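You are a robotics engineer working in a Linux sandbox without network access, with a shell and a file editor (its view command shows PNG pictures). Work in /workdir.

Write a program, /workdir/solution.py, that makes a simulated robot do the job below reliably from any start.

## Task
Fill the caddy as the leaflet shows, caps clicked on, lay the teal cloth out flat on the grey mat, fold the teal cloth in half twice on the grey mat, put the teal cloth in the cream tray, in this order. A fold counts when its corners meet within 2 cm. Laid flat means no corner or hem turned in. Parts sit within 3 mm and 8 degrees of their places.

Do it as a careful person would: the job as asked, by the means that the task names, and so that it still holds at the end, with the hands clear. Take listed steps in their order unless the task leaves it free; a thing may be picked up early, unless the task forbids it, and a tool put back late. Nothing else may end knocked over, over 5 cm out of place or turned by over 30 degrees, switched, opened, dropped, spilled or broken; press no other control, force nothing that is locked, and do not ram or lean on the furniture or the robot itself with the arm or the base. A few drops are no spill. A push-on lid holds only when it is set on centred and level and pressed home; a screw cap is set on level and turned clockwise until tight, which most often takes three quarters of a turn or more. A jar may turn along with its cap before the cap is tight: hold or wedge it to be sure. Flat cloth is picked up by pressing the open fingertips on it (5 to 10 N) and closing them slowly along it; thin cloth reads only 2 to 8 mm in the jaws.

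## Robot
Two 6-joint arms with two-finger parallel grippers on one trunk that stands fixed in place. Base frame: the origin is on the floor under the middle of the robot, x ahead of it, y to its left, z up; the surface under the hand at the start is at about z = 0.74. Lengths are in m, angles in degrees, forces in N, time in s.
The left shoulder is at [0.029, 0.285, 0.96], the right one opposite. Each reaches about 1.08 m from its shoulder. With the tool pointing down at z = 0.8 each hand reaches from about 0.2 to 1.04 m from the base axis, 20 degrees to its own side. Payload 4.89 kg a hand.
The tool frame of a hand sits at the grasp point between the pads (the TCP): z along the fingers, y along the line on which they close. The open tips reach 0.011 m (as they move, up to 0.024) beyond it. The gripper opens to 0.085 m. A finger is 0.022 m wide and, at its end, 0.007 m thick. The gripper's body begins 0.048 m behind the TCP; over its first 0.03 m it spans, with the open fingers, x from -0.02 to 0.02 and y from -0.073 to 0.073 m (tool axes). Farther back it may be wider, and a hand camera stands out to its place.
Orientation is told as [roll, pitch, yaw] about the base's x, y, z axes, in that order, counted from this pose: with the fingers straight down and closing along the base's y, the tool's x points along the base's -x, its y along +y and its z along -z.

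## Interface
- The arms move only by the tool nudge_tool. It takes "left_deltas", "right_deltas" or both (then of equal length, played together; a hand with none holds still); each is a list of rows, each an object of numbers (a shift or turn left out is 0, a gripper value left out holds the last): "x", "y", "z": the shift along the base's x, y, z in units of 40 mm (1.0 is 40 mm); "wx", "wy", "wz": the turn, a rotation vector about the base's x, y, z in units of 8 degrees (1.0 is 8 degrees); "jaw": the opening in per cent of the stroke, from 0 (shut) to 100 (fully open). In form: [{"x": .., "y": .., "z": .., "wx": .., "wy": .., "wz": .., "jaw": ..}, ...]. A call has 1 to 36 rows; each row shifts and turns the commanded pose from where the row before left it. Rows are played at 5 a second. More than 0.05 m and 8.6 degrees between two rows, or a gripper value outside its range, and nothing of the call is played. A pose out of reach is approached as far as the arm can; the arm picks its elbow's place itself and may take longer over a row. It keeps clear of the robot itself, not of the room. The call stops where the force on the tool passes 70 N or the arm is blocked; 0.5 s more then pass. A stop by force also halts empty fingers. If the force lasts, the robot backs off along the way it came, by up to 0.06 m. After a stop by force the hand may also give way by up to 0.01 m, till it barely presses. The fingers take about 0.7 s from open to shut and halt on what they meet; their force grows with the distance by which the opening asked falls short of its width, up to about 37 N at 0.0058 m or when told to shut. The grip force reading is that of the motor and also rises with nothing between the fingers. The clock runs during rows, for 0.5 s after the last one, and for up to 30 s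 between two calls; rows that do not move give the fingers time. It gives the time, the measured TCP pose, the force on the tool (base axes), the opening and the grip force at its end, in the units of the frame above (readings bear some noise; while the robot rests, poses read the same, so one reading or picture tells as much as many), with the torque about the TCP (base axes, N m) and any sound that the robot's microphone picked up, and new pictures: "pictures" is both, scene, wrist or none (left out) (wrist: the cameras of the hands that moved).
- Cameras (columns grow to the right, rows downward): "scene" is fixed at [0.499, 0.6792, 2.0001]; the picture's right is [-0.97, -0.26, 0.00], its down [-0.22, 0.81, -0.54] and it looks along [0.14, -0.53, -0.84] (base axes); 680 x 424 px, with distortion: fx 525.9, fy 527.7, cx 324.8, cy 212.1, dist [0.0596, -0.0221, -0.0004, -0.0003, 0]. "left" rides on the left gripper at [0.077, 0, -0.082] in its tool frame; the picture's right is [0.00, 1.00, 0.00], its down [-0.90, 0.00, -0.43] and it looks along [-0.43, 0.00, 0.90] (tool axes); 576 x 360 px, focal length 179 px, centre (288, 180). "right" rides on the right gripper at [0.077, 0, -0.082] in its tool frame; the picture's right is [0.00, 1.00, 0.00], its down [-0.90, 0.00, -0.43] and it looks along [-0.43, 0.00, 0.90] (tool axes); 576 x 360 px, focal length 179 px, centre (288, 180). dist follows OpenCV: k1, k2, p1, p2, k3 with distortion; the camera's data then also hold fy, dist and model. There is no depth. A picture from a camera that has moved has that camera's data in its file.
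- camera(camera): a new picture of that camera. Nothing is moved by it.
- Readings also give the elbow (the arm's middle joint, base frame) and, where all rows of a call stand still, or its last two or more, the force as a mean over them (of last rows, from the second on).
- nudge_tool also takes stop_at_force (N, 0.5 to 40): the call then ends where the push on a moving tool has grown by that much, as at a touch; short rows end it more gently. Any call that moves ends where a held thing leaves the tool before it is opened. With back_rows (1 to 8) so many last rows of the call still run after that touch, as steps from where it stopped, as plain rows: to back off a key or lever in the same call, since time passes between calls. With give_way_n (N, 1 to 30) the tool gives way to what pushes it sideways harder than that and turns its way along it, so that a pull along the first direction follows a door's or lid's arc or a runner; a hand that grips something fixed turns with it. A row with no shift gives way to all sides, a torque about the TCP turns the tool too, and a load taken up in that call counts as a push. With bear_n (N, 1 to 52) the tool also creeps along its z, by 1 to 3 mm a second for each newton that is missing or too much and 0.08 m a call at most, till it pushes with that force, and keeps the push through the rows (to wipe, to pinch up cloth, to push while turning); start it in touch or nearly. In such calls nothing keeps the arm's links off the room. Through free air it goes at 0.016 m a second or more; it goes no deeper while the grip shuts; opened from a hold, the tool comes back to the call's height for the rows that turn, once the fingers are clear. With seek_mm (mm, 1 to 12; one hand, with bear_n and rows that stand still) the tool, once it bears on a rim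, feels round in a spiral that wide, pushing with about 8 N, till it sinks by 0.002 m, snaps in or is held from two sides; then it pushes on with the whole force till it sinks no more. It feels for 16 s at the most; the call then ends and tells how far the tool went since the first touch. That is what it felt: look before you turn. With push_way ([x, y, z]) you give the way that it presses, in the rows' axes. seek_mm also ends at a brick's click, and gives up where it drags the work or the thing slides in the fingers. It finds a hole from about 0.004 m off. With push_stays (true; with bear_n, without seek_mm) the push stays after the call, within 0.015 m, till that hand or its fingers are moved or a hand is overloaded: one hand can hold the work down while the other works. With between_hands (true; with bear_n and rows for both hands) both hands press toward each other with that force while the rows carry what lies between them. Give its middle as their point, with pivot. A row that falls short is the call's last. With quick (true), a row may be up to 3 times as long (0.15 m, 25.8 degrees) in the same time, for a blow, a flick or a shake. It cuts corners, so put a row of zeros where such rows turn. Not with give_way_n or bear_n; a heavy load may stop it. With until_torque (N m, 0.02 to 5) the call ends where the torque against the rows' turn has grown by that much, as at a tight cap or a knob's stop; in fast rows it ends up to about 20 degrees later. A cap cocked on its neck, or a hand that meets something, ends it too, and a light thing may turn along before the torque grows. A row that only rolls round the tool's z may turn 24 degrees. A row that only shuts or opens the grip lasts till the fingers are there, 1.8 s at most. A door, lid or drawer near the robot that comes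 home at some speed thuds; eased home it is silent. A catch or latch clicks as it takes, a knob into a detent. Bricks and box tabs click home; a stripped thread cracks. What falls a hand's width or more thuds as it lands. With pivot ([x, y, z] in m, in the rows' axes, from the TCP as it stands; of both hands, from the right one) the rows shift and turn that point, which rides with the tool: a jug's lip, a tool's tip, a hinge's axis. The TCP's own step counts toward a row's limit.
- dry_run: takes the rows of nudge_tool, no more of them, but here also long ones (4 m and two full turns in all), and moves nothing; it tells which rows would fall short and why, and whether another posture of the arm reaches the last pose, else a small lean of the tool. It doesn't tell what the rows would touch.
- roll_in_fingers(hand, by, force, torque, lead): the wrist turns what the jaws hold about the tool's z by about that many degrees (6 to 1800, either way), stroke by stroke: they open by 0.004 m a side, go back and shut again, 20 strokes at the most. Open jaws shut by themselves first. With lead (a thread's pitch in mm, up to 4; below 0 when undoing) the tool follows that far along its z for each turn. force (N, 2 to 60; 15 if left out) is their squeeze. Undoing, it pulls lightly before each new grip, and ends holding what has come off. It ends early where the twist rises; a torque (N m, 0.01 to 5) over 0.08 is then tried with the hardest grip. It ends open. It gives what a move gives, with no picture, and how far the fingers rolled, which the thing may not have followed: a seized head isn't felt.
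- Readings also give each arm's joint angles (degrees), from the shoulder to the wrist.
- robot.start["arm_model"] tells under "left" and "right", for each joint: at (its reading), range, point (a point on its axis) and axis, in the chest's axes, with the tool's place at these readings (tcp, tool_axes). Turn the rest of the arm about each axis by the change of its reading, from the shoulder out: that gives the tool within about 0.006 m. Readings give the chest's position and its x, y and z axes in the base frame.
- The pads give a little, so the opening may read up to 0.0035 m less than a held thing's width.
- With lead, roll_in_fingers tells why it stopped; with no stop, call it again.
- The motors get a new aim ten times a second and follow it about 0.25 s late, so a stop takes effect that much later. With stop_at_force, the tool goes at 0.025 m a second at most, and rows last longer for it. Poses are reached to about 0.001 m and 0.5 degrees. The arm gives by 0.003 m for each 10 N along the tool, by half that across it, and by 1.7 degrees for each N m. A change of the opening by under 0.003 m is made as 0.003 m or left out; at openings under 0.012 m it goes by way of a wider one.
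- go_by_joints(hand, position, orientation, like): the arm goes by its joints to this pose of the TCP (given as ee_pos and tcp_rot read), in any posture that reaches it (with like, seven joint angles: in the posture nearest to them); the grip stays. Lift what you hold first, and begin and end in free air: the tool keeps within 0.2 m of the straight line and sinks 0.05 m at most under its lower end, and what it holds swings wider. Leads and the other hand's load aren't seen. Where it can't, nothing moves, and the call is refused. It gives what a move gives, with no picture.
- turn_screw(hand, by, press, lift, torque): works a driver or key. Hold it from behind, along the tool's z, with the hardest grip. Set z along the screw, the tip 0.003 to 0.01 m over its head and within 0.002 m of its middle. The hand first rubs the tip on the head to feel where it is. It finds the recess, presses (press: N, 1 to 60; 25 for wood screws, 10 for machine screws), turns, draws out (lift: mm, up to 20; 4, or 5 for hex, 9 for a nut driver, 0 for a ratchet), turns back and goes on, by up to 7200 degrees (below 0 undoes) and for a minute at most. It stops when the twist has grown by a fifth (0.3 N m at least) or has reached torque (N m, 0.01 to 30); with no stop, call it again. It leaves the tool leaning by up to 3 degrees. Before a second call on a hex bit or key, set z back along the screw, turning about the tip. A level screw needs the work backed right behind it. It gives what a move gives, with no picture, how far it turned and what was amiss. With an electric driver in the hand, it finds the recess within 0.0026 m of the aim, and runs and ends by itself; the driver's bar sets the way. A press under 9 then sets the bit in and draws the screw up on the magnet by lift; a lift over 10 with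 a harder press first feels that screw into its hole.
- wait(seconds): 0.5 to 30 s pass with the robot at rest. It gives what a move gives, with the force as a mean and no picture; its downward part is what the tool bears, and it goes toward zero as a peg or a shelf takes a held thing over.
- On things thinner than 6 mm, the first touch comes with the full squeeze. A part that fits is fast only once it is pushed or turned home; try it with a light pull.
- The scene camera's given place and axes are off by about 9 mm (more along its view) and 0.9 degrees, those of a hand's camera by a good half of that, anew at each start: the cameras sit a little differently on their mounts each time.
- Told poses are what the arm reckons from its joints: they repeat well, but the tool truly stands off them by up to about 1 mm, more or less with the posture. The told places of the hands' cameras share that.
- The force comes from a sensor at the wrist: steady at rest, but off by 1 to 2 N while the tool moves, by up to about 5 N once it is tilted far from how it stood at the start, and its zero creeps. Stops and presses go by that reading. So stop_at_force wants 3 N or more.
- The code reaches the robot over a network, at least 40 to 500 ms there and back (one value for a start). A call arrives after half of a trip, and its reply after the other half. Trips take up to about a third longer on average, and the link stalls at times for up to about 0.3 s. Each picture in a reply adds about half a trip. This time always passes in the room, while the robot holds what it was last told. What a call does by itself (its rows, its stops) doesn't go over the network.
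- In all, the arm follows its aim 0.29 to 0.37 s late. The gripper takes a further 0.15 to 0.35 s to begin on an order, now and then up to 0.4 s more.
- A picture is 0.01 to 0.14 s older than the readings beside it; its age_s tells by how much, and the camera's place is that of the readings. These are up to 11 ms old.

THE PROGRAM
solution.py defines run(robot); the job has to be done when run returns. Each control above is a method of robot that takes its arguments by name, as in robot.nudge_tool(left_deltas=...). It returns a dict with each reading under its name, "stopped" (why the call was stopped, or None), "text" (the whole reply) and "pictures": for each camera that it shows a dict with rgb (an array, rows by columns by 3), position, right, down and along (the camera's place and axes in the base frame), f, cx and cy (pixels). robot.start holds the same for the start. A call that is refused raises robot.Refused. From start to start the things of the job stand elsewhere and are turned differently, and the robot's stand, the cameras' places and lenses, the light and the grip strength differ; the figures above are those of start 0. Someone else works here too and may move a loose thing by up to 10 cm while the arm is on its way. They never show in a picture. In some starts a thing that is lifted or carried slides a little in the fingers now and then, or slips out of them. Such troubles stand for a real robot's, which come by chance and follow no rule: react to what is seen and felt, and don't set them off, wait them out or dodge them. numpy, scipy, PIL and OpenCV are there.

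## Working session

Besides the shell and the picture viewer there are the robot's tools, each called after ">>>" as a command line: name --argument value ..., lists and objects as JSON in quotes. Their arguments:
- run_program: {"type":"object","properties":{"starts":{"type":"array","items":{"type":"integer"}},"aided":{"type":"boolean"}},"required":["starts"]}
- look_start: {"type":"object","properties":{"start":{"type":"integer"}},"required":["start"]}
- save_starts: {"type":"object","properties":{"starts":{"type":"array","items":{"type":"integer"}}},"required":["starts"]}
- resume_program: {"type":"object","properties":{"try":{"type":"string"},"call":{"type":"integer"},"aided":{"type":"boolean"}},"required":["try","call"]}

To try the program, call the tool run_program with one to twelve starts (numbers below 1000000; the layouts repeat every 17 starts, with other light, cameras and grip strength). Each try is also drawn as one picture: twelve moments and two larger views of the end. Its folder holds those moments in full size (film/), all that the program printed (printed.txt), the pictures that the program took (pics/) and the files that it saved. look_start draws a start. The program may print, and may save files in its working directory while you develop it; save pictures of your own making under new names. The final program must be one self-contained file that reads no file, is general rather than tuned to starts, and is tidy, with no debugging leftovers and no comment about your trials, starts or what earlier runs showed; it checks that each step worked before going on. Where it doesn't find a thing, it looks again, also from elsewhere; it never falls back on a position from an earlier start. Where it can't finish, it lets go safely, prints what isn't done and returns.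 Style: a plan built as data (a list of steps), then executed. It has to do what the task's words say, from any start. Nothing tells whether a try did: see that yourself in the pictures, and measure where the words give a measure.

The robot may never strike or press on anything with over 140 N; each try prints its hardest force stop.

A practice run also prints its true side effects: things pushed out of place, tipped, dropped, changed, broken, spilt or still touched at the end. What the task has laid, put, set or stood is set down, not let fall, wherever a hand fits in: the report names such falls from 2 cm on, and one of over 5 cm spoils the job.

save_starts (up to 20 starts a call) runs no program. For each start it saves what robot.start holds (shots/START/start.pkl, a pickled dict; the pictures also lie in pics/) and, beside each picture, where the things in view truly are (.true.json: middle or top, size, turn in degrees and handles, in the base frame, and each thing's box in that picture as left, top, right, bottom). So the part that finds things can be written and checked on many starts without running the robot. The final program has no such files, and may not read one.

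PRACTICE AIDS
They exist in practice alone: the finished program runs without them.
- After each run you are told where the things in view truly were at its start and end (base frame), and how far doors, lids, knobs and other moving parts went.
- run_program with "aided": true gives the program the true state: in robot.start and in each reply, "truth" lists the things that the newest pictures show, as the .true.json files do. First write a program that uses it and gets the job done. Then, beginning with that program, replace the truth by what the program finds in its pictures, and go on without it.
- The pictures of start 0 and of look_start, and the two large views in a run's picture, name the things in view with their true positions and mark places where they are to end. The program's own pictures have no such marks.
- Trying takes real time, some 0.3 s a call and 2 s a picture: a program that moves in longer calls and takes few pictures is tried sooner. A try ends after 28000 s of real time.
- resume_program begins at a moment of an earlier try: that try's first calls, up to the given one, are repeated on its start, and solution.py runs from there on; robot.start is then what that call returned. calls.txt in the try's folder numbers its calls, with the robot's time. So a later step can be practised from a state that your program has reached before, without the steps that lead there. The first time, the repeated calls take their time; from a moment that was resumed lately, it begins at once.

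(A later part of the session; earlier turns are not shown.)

```bash
cd /workdir; cat dev/j_fold.py dev/k_tray.py dev/l_plan.py
```

```text
# ---------------------------------------------------------------- folding the cloth

SPLAY = 30
TURN = 72
OPENER = "left"
RUN_UP = 0.19
BARED, BARED_END = 0.0075, 0.0028
SPRING_BACK = np.array([0.0025, 0.001])
INSIDE_HEM, INSIDE_FOLD = 0.0105, 0.003
TWO_LAYERS = 0.0026
MOST_CORNER_GAP = 0.0175


def facing(angle, splayed=None, tilt=0.0):
    """Tool axes for two hands that hold a fold between them: cameras outward, fingers closing across the fold.

    A splayed hand leans outward, to make room for the other one."""
    left = heading(angle + 90)
    return {hand: turn(at(left, 0) * -tilt) @ down(angle - 90 * SIDE[hand], -SIDE[hand] * SPLAY * (hand == splayed) * left)
            for hand in HANDS}


def fold_grips(place, spots, splayed=None):
    """Brings both hands over the line between two spots, and gives their grips there."""
    angle = bearing(spots["left"] - spots["right"]) - 90
    place.fly(LOW_TRAVEL_Z, **abreast(place, sum(spots.values()) / 2, angle, 0.26, 0.11, facing(angle, splayed)))
    return {hand: (spots[hand], axes) for hand, axes in facing(angle, splayed).items()}


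def hang_doubled(place, spots, goal, angle, splayed=None):
    """Lifts the cloth that is pinched at two spots, and takes it to over the goal, facing this way."""
    middle, width = sum(spots.values()) / 2, dist(*spots.values())
    first = bearing(spots["left"] - spots["right"]) - 90
    carry(place, *(abreast(place, middle + share * (goal - middle), first + share * (angle - first), width, height,
                           facing(first + share * (angle - first), splayed))
                   for share, height in ((0.0, 0.165), (0.5, 0.16), (1.0, 0.16))), step=0.02, still=1)


def lay_doubled(place, width, end, angle, trailing, splayed=None):
    """Lays down what hangs doubled, with its fold at the end given: ahead of that if trailing is 1, behind it if -1."""
    low, tilt = (0.013, 15) if splayed else (0.008, 30)
    way_down = ((RUN_UP, 0.14, 0), (0.125, 0.105, 0), (0.035, 0.03, tilt - 10), (0.02, low, tilt), (0.0, low, tilt))
    stations = [abreast(place, end + trailing * away * heading(angle), angle, width, height,
                        facing(angle, splayed, trailing * lean)) for away, height, lean in way_down]
    sweep(place, stations[:3], step=0.015)
    sweep(place, stations[3:], step=0.008, still=1)
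    release(place, *HANDS, gap=0.026)


def bared_widths(views, outline, first, last, out, most):
    """How wide the lower layer shows at the start, the middle and the end of the edge that lies this way from a line
    inside the outline. The upper layer's hem is the nearly straight line that casts the most shade."""
    steps, along = np.arange(0.0, most, 0.0005), np.linspace(0, 1, int(dist(first, last) / 0.002))
    edges = np.array([outline.edge(first + share * (last - first), out) for share in along])
    edges = ndimage.gaussian_filter1d(edges, 1.5, axis=0, mode="nearest")
    contrast, weights = 0.0, 1e-9
    for view in views:
        inner, outer = (view.project(lifted(edges[:, None] - (steps[:, None] + s) * out, CLOTH_Z)) for s in (0.001, -0.001))
        weight = view.sees(inner) / np.linalg.norm(lifted(edges, CLOTH_Z) - view.origin, axis=1)[:, None] ** 4
        contrast = contrast + weight * np.log((view.sample(inner)[..., 1] + 1) / (view.sample(outer)[..., 1] + 1))
        weights = weights + weight
    contrast = ndimage.uniform_filter1d(contrast / weights, 3, axis=0)
    shade = np.clip(contrast - np.where(steps < 0.0035, 0.05, 0.02), 0, 0.12) - 0.3 * steps + 0.008 * (steps == 0)
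    start, end, sag = (values.ravel() for values in np.meshgrid(steps, steps, np.linspace(-0.004, 0.004, 5)))
    lines = np.outer(start, 1 - along) + np.outer(end, along) + np.outer(sag, 4 * along * (1 - along))
    cells = np.clip(np.round(lines / 0.0005).astype(int), 0, len(steps) - 1)
    best = np.argmax(shade[np.arange(len(along)), cells].mean(1) - 0.6 * np.abs(start - end) - 1.5 * np.abs(sag))
    return lines[best, [0, len(along) // 2, -1]]


def look_along(place, xy, angle):
    """Views of both hands from close by, in which a line through this point, across the way they face, is not hidden."""
    poses = abreast(place, xy, angle, 0.23, 0.085, facing(angle))
    place.fly(0.84, 2, **{hand: pose._replace(gap=STROKE) for hand, pose in poses.items()})
    views = [place.rig.look(hand) for hand in HANDS]
    outline = see_cloth(views, around(xy))
    if outline is None or outline.depth(xy)[0] < 0:
        raise Lost("the cloth isn't where it was laid")
    return views, outline


def middle_of_edge(outline, quad, way):
    return quad.centre + way * np.mean([(outline.edge(quad.point(0, v), way) - quad.centre) @ way
                                        for v in np.linspace(-0.15, 0.15, 7)])


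class Strip:
    """The cloth folded once, its open edge ahead, and how far its lower layer shows there and at the two ends."""

    def __init__(self, place, centre, angle):
        views, outline = look_along(place, centre + 0.05 * heading(angle), angle)
        self.quad = quad = Quad(outline, angle)
        if not -0.008 < quad.length - CLOTH_SIDE / 2 < 0.02 or abs(quad.width - CLOTH_SIDE) > 0.03:
            raise Lost("the first fold is askew")
        out, left = heading(quad.yaw), heading(quad.yaw + 90)

        first, middle, last = bared_widths(views, outline, quad.point(0.3, 0.9), quad.point(0.3, -0.9), out, 0.04)
        self.seam, self.askew = min(middle, middle / 2 + (first + last) / 4), first - last
        self.ends = {hand: bared_widths(views, outline, quad.point(0.8, 0.6 * SIDE[hand]), quad.point(0.0, 0.6 * SIDE[hand]),
                                        SIDE[hand] * left, 0.025)[:2] @ [0.7, 0.3] for hand in HANDS}
        self.hem = middle_of_edge(outline, quad, out)
        self.fold = middle_of_edge(outline, quad, -out)  #DEV
        note('strip', quad.sides, round(quad.yaw, 1), 'bared', np.array([first, middle, last]) * 1000, 'ends', np.array([*self.ends.values()]) * 1000)  #DEV
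        show('bare', outline, [self.hem, self.fold], place.spot(-.02, 0), 0.2); errors(quad.yaw)  #DEV

    def slides(self):
        """How each hand is to slide the upper layer, ahead and left, for an even seam to show, and a little of the left
        end: the second fold takes up more of the upper layer's right half."""
        middle = (self.seam if self.seam > 0.0015 else -0.001) - BARED
        askew = np.clip(0.38 * self.askew, -0.01, 0.01)
        left = (self.ends["left"] - self.ends["right"]) / (1 + (min(self.ends.values()) > 0.002)) - BARED_END
        return {hand: np.array([middle + SIDE[hand] * askew, left]) for hand in HANDS}


def slide_layer(place, angle, spots, slides):
    """Presses on the upper layer and slides it, ahead and left, by a little more than it springs back."""
    rig, axes = place.rig, facing(angle)
    lean = tips_over(place, "right", spots["right"], 0.0, axes["right"]).axes @ axes["right"].T
    press_on(place, {hand: (xy, lean @ axes[hand]) for hand, xy in spots.items()}, 0.06, 7)
    rig.move(0.003, 2, dict(bear_n=7, push_way=DOWNWARD),
             **{hand: Pose(rig.position(hand) + at(frame(angle) @ (slide + np.clip(slide, -SPRING_BACK, SPRING_BACK)), 0))
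                for hand, slide in slides.items()})
    rise(place, spots, 0.03)


def fold_spot(place, ahead=-0.018):
    """Where a fold is laid: on a far mat, toward the left hand, which has to reach round it."""
    return place.spot(ahead, np.clip(place.mat.centre[0] - 0.83, 0.0, 0.05))


def fold_once(place):
    flat = Quad(overview(place), place.mat.yaw)
    spots = {hand: flat.point(0.03, SIDE[hand] * (1 - 0.04 / flat.width)) for hand in HANDS}
    angle = place.mat.yaw + TURN
    end = fold_spot(place) - CLOTH_SIDE / 4 * heading(angle)
    pinch_both(place, fold_grips(place, spots), 0.04)
    hang_doubled(place, spots, end + RUN_UP * heading(angle), angle)
    lay_doubled(place, dist(*spots.values()), end, angle, 1)


def line_up_layers(place):
    """Slides the upper layer square on the lower one. A seam of that stays bare, since a pinch takes only the layers
    that the finger tips lie on."""
    strip = Strip(place, fold_spot(place), place.mat.yaw + TURN)
    for count in range(7):
        slides, quad = strip.slides(), strip.quad
        lenience = 0.0005 * max(count - 1, 0)
        if -0.001 < strip.seam - BARED < 0.0015 + lenience and np.abs([*slides.values()]).max() < 0.003 + 2 * lenience:
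            return strip
        note('slides', slides)  #DEV
        spots = {hand: quad.point(0.2, 0) + SIDE[hand] * 0.1 * heading(quad.yaw + 90) for hand in HANDS}
        slide_layer(place, quad.yaw, spots, slides)
        strip = Strip(place, quad.centre, quad.yaw)
    raise Lost("the layers don't slide on each other")


def pinch_strip(place):
    """Pinches the strip's middle at its fold and at its open edge. Gives the two spots, once both layers are held."""
    rig, gap = place.rig, 0.046
    for farther_out in (0.0, 0.002):
        strip = line_up_layers(place)
        quad, out = strip.quad, heading(strip.quad.yaw)
        fold = middle_of_edge(look_along(place, quad.centre - 0.05 * out, quad.yaw)[1], quad, -out)
        note('foldedge', round(1000 * (fold - strip.fold) @ out, 1), round(1000 * dist(fold, strip.hem), 1))  #DEV
        spots = {OPENER: strip.hem - (INSIDE_HEM - farther_out) * out, OTHER[OPENER]: fold + INSIDE_FOLD * out}
        if len(pinch(place, fold_grips(place, spots, OPENER), gap)) == 2 and rig.gap(OPENER) > TWO_LAYERS:
            return spots
        note('UNPINCH')  #DEV
        unpinch(place, gap)
    raise Lost("the two layers can't be pinched up together")


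def fold_again(place):
    spots, angle = pinch_strip(place), place.mat.yaw
    end = fold_spot(place, np.clip(0.87 - place.mat.centre[0], 0.0, 0.04))
    hang_doubled(place, spots, end - RUN_UP * heading(angle), angle, OPENER)
    lay_doubled(place, dist(*spots.values()), end, angle, -1, OPENER)
    check_corners(place, folded_twice(place)[1])


def folded_twice(place):
    """The outline and the edges of the cloth, if it lies there as a square of half its side."""
    outline = overview(place)
    quad = Quad(outline, place.mat.yaw)
    note('quad', quad.sides, round(quad.ragged, 4), quad.lacks, round(quad.skew, 1), round(quad.yaw), quad.centre - place.mat.centre)  #DEV
    show('fold2', outline, quad.corners, None, 0.12); errors(place.mat.yaw)  #DEV
    if np.abs(quad.sides - CLOTH_SIDE / 2).max() > 0.025:
        raise Lost("the second fold is askew")
    return outline, quad


def corner_gap(view, corner, inward):
    """How far from the outermost corner the top layer begins: at the innermost edge of shade."""
    outline = see_cloth([view], around(corner, 0.06))
    if outline is None:
        return np.inf
    tip, steps = outline.end(-heading(inward), 0.002).xy, np.arange(0.003, 0.04, 0.0005)
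    rays = np.array([heading(inward + angle) for angle in range(-30, 31, 5)])[:, None]
    inner, outer = (view.sample(view.project(lifted(tip + rays * (steps[:, None] + s), CLOTH_Z)))[..., 1] + 1
                    for s in (0.0012, -0.0012))
    contrast = ndimage.uniform_filter1d(np.log(inner / outer), 3, axis=0)
    corner_gap.all = np.max(steps * (contrast > 0.09), 1)  #DEV
    return np.percentile(np.max(steps * (contrast > 0.09), 1), 25)


def check_corners(place, quad):
    """Looks at the four free corners, from a little outside: one that stands up then seems to lie farther back."""
    corner = quad.point(-1, 1)
    inward = bearing(quad.centre - corner)
    place.fly(**{OTHER[OPENER]: aside(place, OTHER[OPENER])})
    view = place.look_from(OPENER, place.hover(OPENER, corner, 0.83, inward / 2), LOW_TRAVEL_Z)
    rise(place, [OPENER], 0.08, ROW_SHIFT)
    note('GAP', round(1000 * corner_gap(view, corner, inward), 1), np.round(1000 * corner_gap.all).astype(int), corner, round(inward)); closeup_of(view, corner)  #DEV
    if corner_gap(view, corner, inward) > MOST_CORNER_GAP:
        place.free_corner = corner
        raise Untidy("the corners of the folded cloth don't meet well")


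# ---------------------------------------------------------------- putting the cloth in the tray

TOW_LENGTH, TOW_ASKEW, TOW_REACH = 0.09, 30, 0.99
BEARER = "left"


def find_tray(place):
    """Notes where the tray stands, from two views or more, and gives these."""
    views, grid = [], place.grid(0.003)
    for ahead, left, z in ((0.06, 0.3, 0.98), (0.02, 0.45, 1.0), (-0.1, 0.36, 1.05), (0.0, 0.1, 1.05)):
        views.append(place.look_from(BEARER, place.hover(BEARER, place.spot(ahead, left), z)))
        cream = overhead(views, grid, "cream", TRAY_RIM_Z - 0.004)
        centre, yaw, contrast = square_search(grid, cream, TRAY_SIDE + 0.014, 0.012)
        if contrast > 0.47 and len(views) > 1:
            place.tray = Square(centre, yaw)
            note('tray', place.tray, round(contrast, 2), SPY.truth.get('cream tray', {}).get('centre'))  #DEV
            return views
    raise Failed("the cream tray is not to be seen")


def towing(start, first, end, last, shoulder):
    """Points along a smooth way by which a cloth is drawn by the left part of its edge, and how it faces at each."""
    t = np.linspace(0, 1, 200)[:, None]
    line = ((1 - t) ** 3 * start + 3 * (1 - t) ** 2 * t * (start + 0.16 * heading(first + TOW_ASKEW))
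            + 3 * (1 - t) * t ** 2 * (end - 0.2 * heading(last + TOW_ASKEW + 15)) + t ** 3 * end)
    line = shoulder + (line - shoulder) * np.minimum(1, TOW_REACH / np.linalg.norm(line - shoulder, axis=1))[:, None]
    tail, angles = start - TOW_LENGTH * heading(first + TOW_ASKEW), [first]
    for xy in line:
        angles.append(angles[-1] + wrap(bearing(xy - tail) - TOW_ASKEW - angles[-1]))
        tail = xy - TOW_LENGTH * heading(angles[-1] + TOW_ASKEW)
    return list(zip(line, angles[1:]))[4::5]


def put_in_tray(place):
    """Takes the folded cloth by its last fold, where all four layers end, and draws it over the tray's rim, so that it
    never hangs open."""
    find_tray(place)
    rig, tray = place.rig, place.tray

    def inside(ahead, left):
        return tray.centre + frame(tray.yaw) @ [ahead, left]

    axes = rig.leaning(BEARER, [at(inside(-0.015, left), MAT_Z + 0.08) for left in (-0.18, -0.08)], down(tray.yaw), True)

    def tool(angle):
        return turn((angle - 90 - tray.yaw) * UP) @ axes

    for more in (0.0, 0.005, 0.01):
        outline, quad = folded_twice(place)
        out = heading(quad.yaw)
        edge = outline.edge(quad.point(0, 0.65), out)
        place.fly(**{OTHER[BEARER]: aside(place, OTHER[BEARER])})
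        level = tips_over(place, BEARER, edge + 0.015 * out, 0.0, tool(quad.yaw)).axes
        if scoop(place, BEARER, edge, out, level, 0.024 + more):
            break
    else:
        raise Lost("the folded cloth can't be taken")
    stations, shoulder = [], rig.models[BEARER].points[0, :2]
    for xy, angle in towing(tips_of(rig, BEARER)[:2], quad.yaw, inside(-0.04, 0.067), tray.yaw + 90, shoulder):
        left = (xy - tray.centre) @ heading(tray.yaw + 90)
        height = np.interp(left, [-0.2, -0.14, -0.05, 0.06], [0.035, 0.06, 0.055, 0.014])
        stations.append({BEARER: tips_over(place, BEARER, xy, height, tool(angle))})
    for first in range(0, len(stations), 10):
        sweep(place, stations[first:first + 10], still=1)
    release(place, BEARER, gap=0.028)


def check_tray(place):
    """Makes sure that the cloth lies within the tray, and is still folded."""
    find_tray(place)
    outline = look_at_cloth(place, BEARER, place.tray.centre - [0.06, 0], 0.97)
    quad = Quad(outline, place.tray.yaw + 90)
    note('intray', quad.sides, round(quad.ragged, 4), round(off_tray(place, outline.points).max(), 4), 'at', (quad.centre - place.tray.centre) @ frame(place.tray.yaw), round(quad.yaw - place.tray.yaw - 90))  #DEV
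    show('tray', outline, [], None, .14); errors(place.tray.yaw + 90)  #DEV
    if off_tray(place, outline.points).max() > 0.01:
        raise Untidy("the cloth doesn't lie within the tray")
    if np.abs(quad.sides - CLOTH_SIDE / 2).max() > 0.03:
        raise Untidy("the cloth has come unfolded")
    check_corners(place, quad)


# ---------------------------------------------------------------- the plan

Step = namedtuple("Step", "name action arguments", defaults=((),))

SPREAD = Step("lay the cloth out flat on the mat", lay_flat)
PLAN = [
    Step("find the mat and the table", get_bearings),
    Step("find the caddy", measure_caddy),
    *(Step(f"put the {thing.name} in the caddy", set_in_socket, (thing,)) for thing in BOTTLES.values()),
    *(Step(f"click the {colour} cap on", put_cap_on, (colour,)) for colour in CAPS),
    *(Step(f"put the {thing.name} in the caddy", set_in_socket, (thing,)) for thing in TOOLS),
    Step("check the caddy", check_caddy),
    SPREAD,
    Step("fold the cloth in half", fold_once),
    Step("fold the cloth in half again", fold_again),
    Step("put the cloth in the tray", put_in_tray),
    Step("check the cloth in the tray", check_tray),
    Step("check that the caddy is still filled", check_caddy),
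]
TIME_TO_REDO = 400


def execute(place, todo):
    """Works the steps off the list. Where the cloth goes wrong, it is spread out anew while there is time."""
    while todo:
        step = todo[0]
        try:
            step.action(place, *step.arguments)
            note('DONE', step.action.__name__, place.rig.reply['time'])  #DEV
            del todo[0]
        except Lost as trouble:
            note('END', repr(trouble))  #DEV
            if place.rig.reply["time"] < PATIENCE - TIME_TO_REDO:
                print(f"Starting the cloth over: {trouble}.")
                todo[:] = PLAN[PLAN.index(SPREAD):]
                let_cloth_go(place)
            elif isinstance(trouble, Untidy):
                print(f"Not done well: {trouble}.")
                del todo[0]
            else:
                raise Failed(trouble)


def withdraw(place):
    """Sets down whatever the hands still hold, and takes them clear."""
    if place.table is None:
        return
    hold = place.hold
    if hold and hold.firm():
        place.fly(**{WORKER: hold.pose(hold.origin, TABLE_Z + CARRY_HEIGHT, hold.yaw)})
        stand_down(place, hold)
        let_go(place, hold.thing)
    let_cloth_go(place)
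    place.fly(**{hand: place.parked(hand) for hand in HANDS})


def run(robot):
    place, todo = Workplace(robot), list(PLAN)
    try:
        execute(place, todo)
    except (Failed, robot.Refused) as trouble:
        print(f"Stopped: {trouble}. Not done: {'; '.join(step.name for step in todo)}.")
    finally:
        withdraw(place)
```

```bash
cd /workdir; cat dev/i_spread.py; cat dev/devlog.py dev/x_util.py dev/x_force.py
```

```text
# ---------------------------------------------------------------- spreading the cloth

PATIENCE = 1650
LANE = -0.09
FLAT_AHEAD = -0.02
ALONG_HEM, OFF_HEM = 0.042, 0.022
DIAGONAL = CLOTH_SIDE * 2 ** 0.5
# The far left corner ends up on top of the folded cloth, where nothing holds it down.
MOST_CURL = {"left": 0.005, "right": 0.016}


def take_tip(place, hand, tip, along, yaw=0.0, clear=0.008):
    """Pinches the cloth a little way in from a point of its outline: at a corner, on the hem that runs most this way."""
    hem, other_hem = sorted(tip.hems, key=lambda h: -h @ along)
    for more, force in ((0.0, 8), (0.008, 10), (0.014, 12)):
        if 70 < tip.angle < 125:
            xy, way = tip.xy + (ALONG_HEM + more / 2) * hem + OFF_HEM * other_hem, hem
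        else:
            xy, way = tip.xy + (0.045 + more / 2) * tip.inward, tip.inward
        usual = closing_along(way, yaw - 20 * SIDE[hand])
        turned = next((y for y in (usual, wrap(usual + 180), 0.0) if clear_of_caddy(place, xy, y)), -90.0)
        if pinch(place, {hand: (xy, down(turned))}, 0.048 + more, clear, force):
            return
    raise Lost("the cloth can't be pinched up")


def put_down(place, hand):
    rig = place.rig
    rig.shift(0.025, **{hand: tips_over(place, hand, tips_of(rig, hand), 0.012, down(rig.yaw(hand)))})
    release(place, hand)


def trail(place, hand):
    """Lets the cloth hang from the hand and drags it down along the mat: its lowest corner comes to lie last."""
    rig, side, other = place.rig, SIDE[hand], OTHER[hand]
    axes = down(rig.yaw(hand))

    def over(left, height):
        return {hand: tips_over(place, hand, place.spot(LANE, 0.03 + left * side), height, axes)}

    place.fly(**{other: aside(place, other)})
    here = tips_of(rig, hand)
    carry(place, {hand: tips_over(place, hand, here, max(here[2], 0.2), axes)}, over(-0.1, 0.42), still=2)
    carry(place, over(-0.14, 0.37), over(0.17, 0.08), over(0.22, 0.07), step=0.03)
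    return look_at_cloth(place, other, place.spot(LANE, -0.06 * side), 0.91)


def take_diagonal(place, hand, doubtful=False):
    """From one hold anywhere, goes from corner to corner till the hands hold two opposite ones. Gives their distance.

    A doubtful first hold is given up in any case."""
    rig = place.rig
    for count in range(8):
        outline, other = trail(place, hand), OTHER[hand]
        tip = outline.end(-SIDE[hand] * heading(place.mat.yaw + 90))
        length = dist(at(tip.xy, 0), tips_of(rig, hand))
        note('trail', round(length, 3), round(tip.angle), held(place))  #DEV
        show('trail', outline, [tip.xy], place.spot(LANE, 0.03))  #DEV
        if doubtful or length < 0.275:
            put_down(place, hand)
            place.fly(**{hand: aside(place, hand)})
        take_tip(place, other, tip, (-1) ** count * heading(place.mat.yaw))
        if not doubtful and length >= 0.275:
            width = stretch(place, {each: down(rig.yaw(each)) for each in HANDS}, 0.25, DIAGONAL - 0.045)
            if width > 0.28:
                return width
            release(place, hand, gap=0.06)
        hand, doubtful = other, False
    raise Lost("the cloth doesn't hang out to its length")


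def stretch(place, axes, height, most):
    """Lifts the cloth with both hands and draws them apart till it is taut. Gives the width at which it just is."""
    rig, middle = place.rig, place.spot(-0.03, 0.0)
    left, right = (tips_of(rig, hand)[:2] for hand in HANDS)
    width = max(0.17, min(dist(left, right), most) - 0.03)
    askew, stations = wrap(bearing(left - right) - 90 - place.mat.yaw), []
    for share in np.linspace(0, 1, 2 + int(abs(askew) / 25)):
        angle = (1 - share) * askew
        tools = {hand: turn(share * rig.twist(rig.axes(hand), axes[hand])) @ rig.axes(hand) for hand in HANDS}
        stations.append(abreast(place, (1 - share) * (left + right) / 2 + share * middle, place.mat.yaw + angle,
                                np.interp(abs(angle), [30, 60], [width, max(width, dist(left, right))]),
                                np.interp(share, [0, 1], [0.14 - 0.06 * (abs(askew) > 45), height]), tools))
    carry(place, *stations, step=0.03, still=2)

    def pull():
        return (rig.force("right") - rig.force("left"))[:2] @ heading(place.mat.yaw + 90) / 2

    slack = pull()
    while width < most:
        width += 0.012
        carry(place, abreast(place, middle, place.mat.yaw, width, height, axes), still=3)
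        if pull() - slack > 0.9:
            break
    note('stretch', round(width, 3), round(pull() - slack, 1), round(slack, 1), held(place))  #DEV
    return width - 0.008 - 0.004 * (pull() - slack)


def drag_down(place, axes, width, way):
    """Lays what hangs from both hands by drawing it toward the robot as they sink; way lists (ahead, height)."""
    carry(place, *(abreast(place, place.spot(ahead, 0.0), place.mat.yaw, width, height, axes) for ahead, height in way),
          step=0.025)


def take_neighbours(place, width):
    """From two opposite corners, lays a triangle and moves the right hand to its point."""
    rig = place.rig
    axes = {hand: down(rig.yaw(hand)) for hand in HANDS}
    drag_down(place, axes, width, ((0.09, 0.24), (0.09, 0.21), (-0.1, 0.05), (-0.15, 0.014)))
    release(place, "right")
    outline = look_at_cloth(place, "right", place.spot(-0.03, -0.03))
    tip = outline.end(heading(place.mat.yaw))
    show('triangle', outline, [tip.xy], place.spot(-.02, 0))  #DEV
    take_tip(place, "right", tip, -heading(place.mat.yaw + 90), yaw=65)


def whole_hems(place, outline, flaw):
    """Pairs of grips near two corners that a whole hem joins, for both hands to reach; the best first.

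    Corners that are held come to lie best, so a hem that ends at the flaw, if one is given, goes before the others."""
    corners, found = [tip for tip in outline.corners() if 65 < tip.angle < 115], []
    for left in corners:
        for right in corners:
            way, length = unit(left.xy - right.xy), dist(left.xy, right.xy)
            askew = abs(wrap(bearing(way) - place.mat.yaw - 90))
            if not (CLOTH_SIDE - 0.03 < length < CLOTH_SIDE + 0.015 and askew < 100):
                continue
            grips, bent = {}, np.abs(outline.depth(np.linspace(left.xy, right.xy, 30))).max()
            for hand, tip in zip(HANDS, (left, right)):
                hem, other_hem = sorted(tip.hems, key=lambda h: -SIDE[hand] * h @ way)
                xy = tip.xy + ALONG_HEM * hem + OFF_HEM * other_hem
                yaw = closing_along(hem, np.clip(bearing(way) - 90 - 90 * SIDE[hand], -70, 70))
                behind_other_hand = other_hem @ heading(place.mat.yaw) > 0.7
                grips[hand] = (xy, down(yaw, 20 * behind_other_hand * np.sign(other_hem @ heading(yaw)) * heading(yaw)))
                tool = tips_over(place, hand, xy, 0.0, grips[hand][1]).axes
                if not (tool[2, 2] < -0.85 and abs(tool[2, 1]) < 0.05 and place.table.covers(tip.xy, -0.005)
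                        and clear_of_caddy(place, xy, yaw)):
                    bent = np.inf
            if bent < 0.025:
                flaws = abs(left.angle - 90) + abs(right.angle - 90) + 1000 * (bent + abs(length - CLOTH_SIDE))
                turned_over = (outline.centre - left.xy) @ across(way) > 0
                leaves_flaw = flaw is not None and min(dist(flaw, left.xy), dist(flaw, right.xy)) > 0.06
                found.append((flaws + askew / 9 + 25 * turned_over + 50 * leaves_flaw, grips))
    return [grips for _, grips in sorted(found, key=lambda f: f[0])]


def pinch_both(place, grips, gap):
    """Pinches with both hands; one that gets nothing tries again farther in, wider and harder."""
    inward, empty = unit(grips["right"][0] - grips["left"][0]), HANDS
    for count in range(3):
        tries = {hand: (grips[hand][0] + 0.003 * count * SIDE[hand] * inward, grips[hand][1]) for hand in empty}
        holding = pinch(place, tries, gap + 0.006 * count, force=PINCH_FORCE + 2 * count)
        empty = [hand for hand in empty if hand not in holding]
        if not empty:
            return
    raise Lost("the cloth can't be pinched up")


def far_hem_grips(place, outline):
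    """Places inside the hem that lies farthest ahead, to draw the cloth by, and the length of that hem."""
    left, right = (outline.end(heading(place.mat.yaw + 45 * SIDE[hand]), 0.008).xy for hand in HANDS)
    way, length = unit(left - right), dist(left, right)
    middle = outline.edge((left + right) / 2 + 0.05 * across(way), -across(way)) + 0.04 * across(way)
    middle = max((middle, (left + right) / 2 + 0.04 * across(way)), key=lambda xy: xy @ across(way))
    half = max(length / 2 - 0.05, 0.088)
    return {hand: (middle + SIDE[hand] * half * way, down(closing_along(way))) for hand in HANDS}, length


def draw_onto_mat(place, grips, hem_length):
    """With both hands pressing on the cloth, slides it square onto the mat and draws its far hem straight."""
    rig = place.rig
    slack = CLOTH_SIDE - hem_length
    width = dist(grips["left"][0], grips["right"][0]) + (slack if 0 < slack < 0.04 else 0.0)
    goal = {hand: tips_over(place, hand, place.spot(FLAT_AHEAD + CLOTH_SIDE / 2 - 0.04, SIDE[hand] * width / 2), 0.0,
                            down(place.mat.yaw), rig.gap(hand)) for hand in HANDS}
    for _ in range(3):
        if rig.move(0.01, 1, dict(bear_n=9, push_way=DOWNWARD), **goal) or not rig.felt_leave():
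            break
    rise(place, HANDS, 0.04)


def lay_over_edge(place):
    """Lays the cloth down with its held hem just beyond the table's edge, where that falls straight by its own weight,
    and slides it back onto the mat. False if too little of it lay on the table: the left hand then still holds it."""
    rig, edge = place.rig, place.table.low[0]
    askew = wrap(bearing(tips_of(rig, "left") - tips_of(rig, "right")) - place.mat.yaw - 90)
    axes = {hand: down(rig.yaw(hand) - askew) for hand in HANDS}
    width = stretch(place, axes, 0.31, CLOTH_SIDE - 0.03)
    drag_down(place, axes, width, ((edge + 0.29, 0.3), (edge + 0.29, 0.26), (edge + 0.07, 0.045), (edge - 0.03, 0.012)))
    rig.set_gap(right=0.04)
    rise(place, ["right"], 0.06)
    outline = look_at_cloth(place, "right", place.spot(edge + 0.09, -0.05), 0.95)
    grips, hem_length = far_hem_grips(place, outline)
    depth = min((xy - place.spot(edge, 0.0)) @ heading(place.mat.yaw) for xy, _ in grips.values())
    note('edge', round(depth, 3), round(hem_length, 3))  #DEV
    show('edge', outline, [g[0] for g in grips.values()], place.spot(-.06, 0))  #DEV
    if depth < 0.1 or hem_length < 0.17 or outline.depth([xy for xy, _ in grips.values()]).min() < 0.005:
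        carry(place, {"left": tips_over(place, "left", tips_of(rig, "left"), 0.06, axes["left"])})
        return False
    press_on(place, {"right": grips["right"]}, 0.07, 6, push_stays=True)
    rig.set_gap(left=0.04)
    rise(place, ["left"], 0.06)
    press_on(place, {"left": grips["left"]}, 0.07, 6)
    draw_onto_mat(place, grips, hem_length)
    return True


def tauten(place, quad):
    """Presses on two opposite corners and draws them apart by as much as they lack; then the other two."""
    rig = place.rig
    for ahead in (1, -1):
        ends = {hand: quad.point(ahead * SIDE[hand], SIDE[hand]) for hand in HANDS}
        way, slack = unit(ends["left"] - ends["right"]), DIAGONAL - dist(*ends.values())
        grips = {hand: (xy - SIDE[hand] * 0.06 * way, down(closing_along(across(way)))) for hand, xy in ends.items()}
        press_on(place, grips, 0.05, 8)
        out = at(way * np.clip(slack / 2 + 0.003, 0.003, 0.02), 0.0)
        rig.move(0.003, 2, dict(bear_n=8, push_way=DOWNWARD),
                 **{hand: Pose(rig.position(hand) + SIDE[hand] * out) for hand in HANDS})
        rise(place, HANDS, 0.04)


def far_curls(place, quad):
    """How high the two far corners curl up, from how much farther they seem to reach in a flat view than in a steep one."""
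    ahead, sights = heading(quad.yaw), {hand: [] for hand in HANDS}
    for behind, z, lean in ((0.02, 0.85, 0), (0.11, 0.79, 25)):
        place.fly(z, 2, **{hand: place.hover(hand, quad.point(1, 0.85 * SIDE[hand]) - behind * ahead, z, quad.yaw,
                                             lean=lean * ahead) for hand in HANDS})
        for hand in HANDS:
            view, corner = place.rig.look(hand), quad.point(1, SIDE[hand])
            grid, out = around(corner, 0.07), unit(corner - quad.centre)
            teal = view.sample(grid.pixels(view, CLOTH_Z), view.colour("teal")) > 0.5
            teal = cv2.morphologyEx(teal.astype(np.uint8), cv2.MORPH_OPEN, disc(1.5)) > 0
            tip = np.max((grid.xy[teal] - view.origin[:2]) @ out, initial=0.0)
            sights[hand].append((tip + view.origin[:2] @ out, tip / (view.origin[2] - CLOTH_Z)))
        wide(place, 'curl')  #DEV
    rise(place, HANDS, 0.06, ROW_SHIFT)
    curls = {hand: (flat[0] - steep[0]) / max(flat[1] - steep[1], 0.5) for hand, (steep, flat) in sights.items()}
    for hand in HANDS: c = truth(); note('curl', hand, round(1000 * curls[hand], 1), round(1000 * (c[np.argmin(np.linalg.norm(c[:, :2] - quad.point(1, SIDE[hand]), axis=1)), 2] - MAT_Z)))  #DEV
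    return curls


def off_tray(place, points):
    """How far these points lie outside the tray's rim; below zero, inside."""
    return np.abs((points - place.tray.centre) @ frame(place.tray.yaw)).max(-1) - TRAY_SIDE / 2


def take_from_tray(place, outline, setbacks):
    """Pinches a cloth that lies in or on the tray, well clear of the rim."""
    points = outline.grid.xy[outline.mask][::40]
    xy = points[np.argmax(np.minimum(np.abs(off_tray(place, points)) - 0.02, outline.depth(points)))]
    if not pinch(place, {"left": (xy, down(place.tray.yaw + 40 * (setbacks % 3)))}, 0.048, 0.02):
        raise Lost("the cloth can't be pinched up")


def take_heap(place, outline, setbacks):
    """Pinches a cloth that lies anyhow at one of its ends. Gives the hand that holds it."""
    hand = "left" if (outline.centre - place.mat.centre) @ heading(place.mat.yaw + 90) > -0.03 else "right"
    place.fly(**{OTHER[hand]: aside(place, OTHER[hand])})
    if outline.area < 0.5 * CLOTH_SIDE ** 2:
        outline = look_at_cloth(place, hand, outline.centre)
    way = heading(place.mat.yaw + (30 + 70 * (setbacks % 3)) * SIDE[hand])
    if place.free_corner is not None:
        way, place.free_corner = unit(place.free_corner - outline.centre), None
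    tip = outline.end(way)
    show('heap', outline, [tip.xy])  #DEV
    take_tip(place, hand, tip, -heading(place.mat.yaw), clear=0.012)
    return hand


def lay_out(place, outline, flaw, setbacks):
    """Picks the cloth up as it lies and lays it out anew; after each setback in a row, by another hold."""
    hems = whole_hems(place, outline, flaw) if outline.area > 0.6 * CLOTH_SIDE ** 2 else []
    if place.tray and off_tray(place, outline.points).min() < 0:
        place.fly(right=aside(place, "right"))
        place.free_corner = None
        take_from_tray(place, look_at_cloth(place, "left", outline.centre - [0.06, 0.0], 0.97), setbacks)
        take_neighbours(place, take_diagonal(place, "left", doubtful=True))
    elif setbacks < len(hems):
        grips = hems[setbacks]
        show('hem', outline, [g[0] for g in grips.values()], place.spot(-.02, 0)); note('hem', [bearing(g[1][:, 1]) - 90 for g in grips.values()])  #DEV
        pinch_both(place, grips, 0.048)
    else:
        take_neighbours(place, take_diagonal(place, take_heap(place, outline, setbacks - len(hems))))
    for _ in range(3):
        if lay_over_edge(place):
            return
        take_neighbours(place, take_diagonal(place, "left", doubtful=True))
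    raise Lost("the cloth doesn't hang open")


def let_cloth_go(place):
    """Sets down on the mat whatever the hands still hold of the cloth."""
    rig = place.rig
    holding = [hand for hand in HANDS if EMPTY_GAP < rig.gap(hand) < 0.012]
    for hand in HANDS:
        if hand not in holding:
            place.fly(**{hand: aside(place, hand)})
    if holding:
        for height in (0.2, 0.02):
            rig.shift(0.03, **{hand: tips_over(place, hand, place.spot(-0.03, 0.18 * SIDE[hand] * (len(holding) - 1) / 2),
                                               height, down(rig.yaw(hand))) for hand in holding})
        release(place, *holding)


def lay_flat(place):
    """Lays the cloth out, and again from a better hold, till all its four hems show straight and at full length."""
    tautened, laid, setbacks = False, 0, 0
    while place.rig.reply["time"] < PATIENCE:
        outline = overview(place)
        quad, share = Quad(outline, place.mat.yaw), outline.area / CLOTH_SIDE ** 2
        note('quad', quad.sides, round(quad.ragged, 4), quad.lacks, round(quad.skew, 1), round(quad.yaw), quad.centre - place.mat.centre)  #DEV
        show('laid', outline, quad.corners, place.spot(-.02, 0))  #DEV
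        short, lenience = CLOTH_SIDE - quad.sides.min(), 0.001 * np.clip(laid - 1, 0, 4)
        flaw = quad.corners[np.argmin(np.linalg.norm(quad.corners - quad.centre, axis=1) - quad.lacks)]
        nearly = share > 0.97 and short < 0.016 and on_mat(place, outline.points, 0.02)
        if nearly and not tautened:
            curls = far_curls(place, quad)
            for hand in HANDS:
                if curls[hand] > MOST_CURL[hand] + 2 * lenience:
                    nearly, flaw = False, quad.point(1, SIDE[hand])
        uneven = max(short, quad.ragged + 0.001, quad.lacks.max() - 0.001)
        if nearly and uneven < (0.009 + lenience if tautened else 0.006) and on_mat(place, outline.points, 0.003):
            return
        try:
            tautened = nearly and not tautened
            if tautened:
                note('TAUTEN')  #DEV
                tauten(place, quad)
            else:
                lay_out(place, outline, flaw if share > 0.93 else None, setbacks + (laid % 3 == 0 < laid))
                laid, setbacks = laid + 1, 0
        except Lost as trouble:
            note('LOST', trouble)  #DEV
            setbacks += 1
            let_cloth_go(place)
    raise Failed("the cloth doesn't come to lie flat")



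import pickle as _pickle, time as _time, traceback as _tb, builtins as _bi, sys as _sys
class _Spy:
    def __init__(s, robot):
        s._r=robot; s.start=robot.start; s.Refused=robot.Refused; s.n=0; s.f=open('log.pkl','wb'); s.t=open('log.txt','w'); s.truth={}
        s._put(('start',{},robot.start))
    def _put(s,e):
        name,k,r=e; r=dict(r)
        for t in r.get('truth',[]): s.truth[t['name']+('_top' if 'top' in t else '')]=t
        if r.get('pictures'):
            r['pictures']={c:{**{a:b for a,b in p.items() if a!='rgb'},'png':cv2.imencode('.png',np.asarray(p['rgb']))[1]} for c,p in r['pictures'].items()}
        _pickle.dump((name,k,r),s.f); s.f.flush()
    def note(s,*a):
        with np.printoptions(precision=4,suppress=True): _bi.print('#',s.n,*a,file=s.t,flush=True)
    def __getattr__(s,name):
        fn=getattr(s._r,name)
        def call(**k):
            r=fn(**k); s.n+=1; s._put((name,k,r))
            who=_sys._getframe(1); names=[]
            while who and len(names)<7: names.append(who.f_code.co_name); who=who.f_back
            names=[n for n in names if n not in('play','move','go','look','run','_run','<module>','<listcomp>','<genexpr>')][:2]
            line=f"{s.n} {r.get('time','')} {name[:5]} {'<'.join(names)} {k.get('camera','')}"
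            for h in('left','right'):
                if h+'_deltas' in k or (name=='wait'): line+=f" {h[0].upper()} {r[h+'_ee_pos']} {r[h+'_tcp_rot']} F{r.get(h+'_mean force',r[h+'_contact_force'])} g{r[h+'_finger_gap']} {r[h+'_grasp_force']}"
            known=('time','left_','right_','chest','left joints','right joints','taken')
            line+=' '+' | '.join(l.replace('the force on the tool changed by as much as was asked; the commanded pose now lies on the row','TOUCH@').split('@')[0][:150] for l in r['text'].split('\n') if not l.startswith(known+('stops so far','hardest')))
            c=[t for t in r.get('truth',[]) if t['name']=='teal cloth']
            if c and CLOTHLOG: line+=f"\n      cloth {c[0]['own_corners']} {c[0]['lies_open']} {c[0]['top_z']}"
            _bi.print(line,file=s.t,flush=True)
            return r
        return call
CLOTHLOG=False
SPY=None
def note(*a):
    if SPY: SPY.note(*a)
    else: _bi.print(*a)
def keep(name,img):
    if SPY: cv2.imwrite(f'{SPY.n:04d}_{name}.png',img)
_run=run
def run(robot):
    global SPY
    SPY=_Spy(robot); t=_time.time()
    try: _run(SPY)
    except Exception: note(_tb.format_exc()); _bi.print('CRASH',_tb.format_exc()[-400:])
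    _bi.print('real',round(_time.time()-t))
def resume(robot, folder):
    import os
    L=[]
    with open('/workdir/runs/'+folder+'/log.pkl','rb') as f:
        while len(L)<60:
            try: e=_pickle.load(f)
            except Exception: break
            for p in (e[2].get('pictures') or {}).values():
                if 'png' in p: p['rgb']=cv2.imdecode(p.pop('png'),1)
            L.append(e)
    class Fake:
        start=L[0][2]; n=0
        def __getattr__(s,name):
            def call(**k):
                s.n+=1; return L[s.n][2]
            return call
    place=Workplace(Fake()); get_bearings(place)
    place.rig.robot=robot; place.rig.reply=robot.wait(seconds=0.5)
    return place
def cloth_truth(place,name='scene'):
    place.rig.look(name); t=SPY.truth['teal cloth']; return np.array(t['own_corners'])
def truth(): return np.array(SPY.truth['teal cloth']['own_corners'])
def held(place):
    if 'teal cloth' not in SPY.truth: return None
    c=truth()-MAT_Z*UP; out={}
    for h in HANDS:
        if place.rig.gap(h)<.01:
            d=np.linalg.norm(c-tips_of(place.rig,h),axis=1); out[h[0]]=(int(d.argmin()),int(d.min()*1000))
    return out
def handpics(place,name):
    ims=[np.clip(place.rig.look(h).raw[90:290,188:388,::-1],0,255).astype(np.uint8) for h in HANDS]
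    keep(name,np.vstack([cv2.resize(i,(400,400))[100:300] for i in ims]))
def scenepic(place,name,z=.8,xy=None):
    v=place.rig.look('scene'); u,w=v.project(at(place.spot(0,0) if xy is None else xy,z)).astype(int)
    keep(name,cv2.resize(np.clip(v.raw[max(w-100,0):w+100,max(u-100,0):u+100,::-1],0,255).astype(np.uint8),(400,400),interpolation=cv2.INTER_CUBIC))
def crop(place,h,name,label=''):
    im=cv2.resize(np.clip(place.rig.look(h).raw[100:280,198:378,::-1],0,255).astype(np.uint8),(400,400),interpolation=cv2.INTER_CUBIC)
    cv2.putText(im,label,(2,394),0,.7,(255,255,0),2); keep(name,im)
def status(place,name):
    o=overview(place); show(name,o,[],place.spot(-.02,0)); return o
def plough(place,h,edge,out,gap,lean0,lean1,fixed,force=8,outside=.004,about=0,tilt=0):
    """outer finger's pad starts `outside` beyond the edge; fixed=1: inner finger stays, 0: symmetric"""
    rig=place.rig; yaw=closing_along(out,about)
    def pose(g,lean):
        ax=turn(at(out,0)*tilt)@down(yaw,-lean*out); s=np.sign(ax[:2,1]@out)
        pad=edge+(outside-(gap-g)*(1+fixed)/2)*out
        tip=at(pad,MAT_Z)+.007*np.sin(np.radians(lean))*UP+.011*abs(ax[2,0])*UP
        return Pose(tip-s*ax[:,1]*g/2-tip_reach(g)*ax[:,2],ax,g)
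    p=pose(gap,lean0)
    place.fly(LOW_TRAVEL_Z,**{h:p._replace(position=p.position+.035*UP)})
    rig.shift(.015,1,**{h:p._replace(position=p.position+.006*UP)})
    rig.play({h:[{}]*5},bear_n=force,push_way=DOWNWARD)
    dz=rig.position(h)[2]-p.position[2]; note('press',round(dz*1000,1),rig.force(h),rig.reply[h+'_moment'])
    path=[pose(g,l) for g,l in zip(np.linspace(gap,0,11)[1:],np.linspace(lean0,lean1,11)[1:])]
    path=[q._replace(position=at(q.position,rig.position(h)[2]+q.position[2]-p.position[2])) for q in path]
    rig.go(h,*path,still=2,bear_n=force,push_way=DOWNWARD)
    rig.shift(.008,2,**{h:Pose(rig.position(h)+.016*UP,gap=0.0)})
    return rig.gap(h)
def errors(angle):
    c=truth(); loc=(c[:,:2]-c[:,:2].mean(0))@frame(angle)
    note('ERR',[(int(round(1000*a)),int(round(1000*b)),round(1000*(z-MAT_Z),1)) for (a,b),z in zip(loc,c[:,2])])
def hang(place,name):
    place.rig.look('scene'); c=truth()-MAT_Z*UP; hs=[h for h in HANDS if place.rig.gap(h)<.012]
    note('hang',name,np.round(1000*(tips_of(place.rig,hs[0])[2]-c[:,2])).astype(int) if hs else None,[int(1000*dist(c[i],c[j])) for i,j in ((0,1),(1,2),(2,3),(3,0),(0,2),(1,3))])
class TimeUp(Exception): pass
def limit(place,seconds):
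    fly=place.fly
    def capped(*a,**k):
        if place.rig.reply['time']>seconds: raise TimeUp()
        return fly(*a,**k)
    place.fly=capped

def true_thing(thing):
    n={'putty pot':'cleaning putty pot'}.get(thing.name,thing.name.replace(' cap',' bottle cap'))
    return SPY.truth.get(n)
def off(thing,xy):
    t=true_thing(thing)
    return None if t is None or xy is None else np.round((np.array(xy[:2])-t['centre'][:2])*1000,1)
def true_of(thing):
    t=true_thing(thing); return t and (t['centre'],t['tilt'],t['foot_top_z'][0])
def inhand(rig,thing):
    t=true_thing(thing); return t and (np.round(rig.axes(WORKER).T@(np.array(t['centre'])-rig.position(WORKER))*1000,1),t['tilt'])
def corner_state(place,name):
    place.rig.look('scene'); c=truth()
    note('STATE',name,np.round((c[:,2]-MAT_Z)*1000).astype(int),[int(1000*dist(c[i,:2],c[j,:2])) for i,j in ((0,1),(1,2),(2,3),(3,0),(0,2),(1,3))])
    return c
def closeup(place,h,xy,name,yaw=0,z=.8,lean=(0,0),back=.0):
    ax=down(yaw,lean)
    v=place.look_from(h,Pose(at(xy+back*heading(yaw),z),place.rig.leaning(h,at(xy,z),ax),STROKE),.84)
    u,w=v.project(at(xy,MAT_Z)).astype(int); r=60
    im=np.clip(v.raw[max(w-r,0):w+r,max(u-r,0):u+r,::-1],0,255).astype(np.uint8)
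    keep(name,cv2.resize(im,(400,400),interpolation=cv2.INTER_CUBIC))

def fake_caddy(place):
    place.caddy=Caddy(place.spot(.083,-.34),place.mat.yaw); place.placed={t:SOCKET_FLOOR_Z for t in [*BOTTLES.values(),*TOOLS]}
def variant():
    q=open('/workdir/queue.txt').read().split('\n'); open('/workdir/queue.txt','w').write('\n'.join(q[1:])); note('VARIANT',q[0]); return eval('dict('+q[0]+')')
def wide(place,name):
    for h in HANDS:
        keep(name,cv2.resize(np.clip(place.rig.look(h).raw[20:300,148:428,::-1],0,255).astype(np.uint8),(400,400),interpolation=cv2.INTER_CUBIC))
class Layers:
    """truth of the four corners, bottom to top, as (ahead, outward, z) from a reference point"""
    def __init__(s,place,quad,first):
        c=truth(); s.place=place; s.side=SIDE[opener(place)]
        ahead=np.argsort(c[:,:2]@heading(first)); top,bottom=ahead[:2],ahead[2:]
        key=lambda k:c[k,:2]@heading(quad.yaw)
        s.order=[*sorted(bottom,key=key),*sorted(top,key=key)[::-1]]; s.ref=np.zeros(2)
    def xy(s): return truth()[s.order][:,:2]
    def say(s,tag,look=True,ref=None):
        if look: s.place.rig.look('scene')
        c=truth()[s.order]; loc=(c[:,:2]-(s.ref if ref is None else ref))@frame(s.place.mat.yaw)*[1,s.side]
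        sp=max(dist(a,b) for a in c for b in c)
        note('LAY',f'{tag:7}',' | '.join(f'{1000*a:4.0f} {1000*b:3.0f} {1000*(z-MAT_Z):2.0f}' for (a,b),z in zip(loc,c[:,2])),f' s{1000*sp:.0f}')
def closeup_of(v,c):
    u,w=v.project(at(c,MAT_Z)).astype(int); r=50
    keep('cu',cv2.resize(np.clip(v.raw[max(w-r,0):w+r,max(u-r,0):u+r,::-1],0,255).astype(np.uint8),(400,400),interpolation=cv2.INTER_CUBIC))
_pinch,_check=pinch,check_corners; FORCED=set()
def check_corners(place,quad):
    _check(place,quad)
    t=place.rig.reply['time']; where='tray' if _sys._getframe(1).f_code.co_name=='check_tray' else 'mat'
    if 'redo' not in FORCED and (where=='tray' and t<1080 or where=='mat' and t<950 and .77<place.mat.centre[0]<.8):
        FORCED.add('redo'); place.free_corner=quad.point(-1,1); raise Untidy('forced '+where)
def pinch(place,grips,gap,*a,**k):
    got=_pinch(place,grips,gap,*a,**k)
    if _sys._getframe(1).f_code.co_name=='pinch_strip' and 'un' not in FORCED and place.mat.centre[0]<.75 and place.rig.reply['time']<1000:
        FORCED.add('un'); note('END forced unpinch'); return []
    return got
```

```bash
cd /workdir; ls runs | sed 's/_start.*//' | sort | uniq -c | tail -32 | tr '\n' ' '; echo; for d in runs/*/; do if [ -f $d/log.txt ] && grep -q "pick " $d/log.txt; then n=$(grep -c "^# [0-9]* pick " $d/log.txt); s=$(grep -c "SLIP" $d/log.txt); l=$(grep -c "left the tool" $d/log.txt); echo -n "$(basename $d):$n/$s "; fi; done; echo; grep -B6 -A6 "SLIP" runs/0[3-7]*/log.txt | grep -E "SLIP|pick|sits|survey" | cut -c1-200 | tail -50
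```

```text
      1 039       1 040       1 041      12 042      12 043      12 044       1 045       1 046       1 047      12 048      12 049      12 050       1 051       1 052       1 053       1 054      12 055       1 056       1 057       1 058       1 059       1 060       1 061       1 062       1 063       1 064       1 065       1 066       1 067       1 068      12 069      12 070 
007_start1:8/0 007_start16:12/0 007_start7:12/0 042_start17:13/0 042_start18:21/0 042_start19:15/0 042_start20:14/0 042_start21:14/0 042_start23:14/0 042_start24:14/0 042_start26:16/0 042_start28:14/0 042_start29:16/0 042_start32:23/0 042_start33:14/0 043_start34:10/0 043_start35:18/0 043_start36:10/0 043_start38:10/0 043_start39:11/0 043_start41:10/0 043_start42:10/0 043_start43:10/0 043_start44:12/0 043_start45:10/0 043_start46:10/0 044_start47:11/0 044_start48:10/0 044_start49:10/0 044_start50:10/0 044_start51:13/0 044_start52:10/0 044_start53:10/0 044_start54:10/0 044_start55:10/0 044_start56:10/0 044_start57:12/0 044_start58:10/0 070_start124:4/1 070_start125:10/0 070_start128:10/0 070_start129:12/1 070_start130:11/0 070_start131:10/0 070_start134:10/0 070_start135:10/0 070_start136:10/0 070_start137:10/0 070_start138:10/0 070_start139:11/0 
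runs/070_start124/log.txt-71 108.2 nudge set_gap<pick_up  R [0.7418, -0.3331, 0.8082] [0.1, 0.0, -29.9] F[-0.27, 0.27, 0.66] g0.0332 28.6 
runs/070_start124/log.txt-72 109.8 nudge pick_up<set_in_socket  R [0.7419, -0.3331, 0.8327] [0.1, 0.0, -29.9] F[0.1, -0.8, -1.4] g0.0332 27.9 
runs/070_start124/log.txt-73  camer pick_up<set_in_socket right 
runs/070_start124/log.txt:# 74 SLIP [ 0.8689 -0.3128  0.782 ]
runs/070_start124/log.txt-# 79 sits screen spray bottle [-3.3858 -1.0837] 0.42 ([0.79, -0.337, 0.757], 90, 0.739)
runs/070_start129/log.txt-114 188.5 nudge set_gap<pick_up  R [0.5417, -0.3756, 0.7674] [0.1, -0.3, 0.0] F[-0.11, 0.06, 0.53] g0.026 41.7 
runs/070_start129/log.txt-115 190.2 nudge pick_up<put_cap_on  R [0.5427, -0.3761, 0.7921] [0.1, -0.3, 0.0] F[0.0, 0.3, 0.0] g0.026 40.8 
runs/070_start129/log.txt-116  camer pick_up<put_cap_on right 
runs/070_start129/log.txt:# 117 SLIP [ 0.7456 -0.3035  0.7704]
runs/070_start129/log.txt-# 122 sits red cap [-5.5795 -0.7347] 0.73 ([0.719, -0.305, 0.75], 0, 0.74)
```

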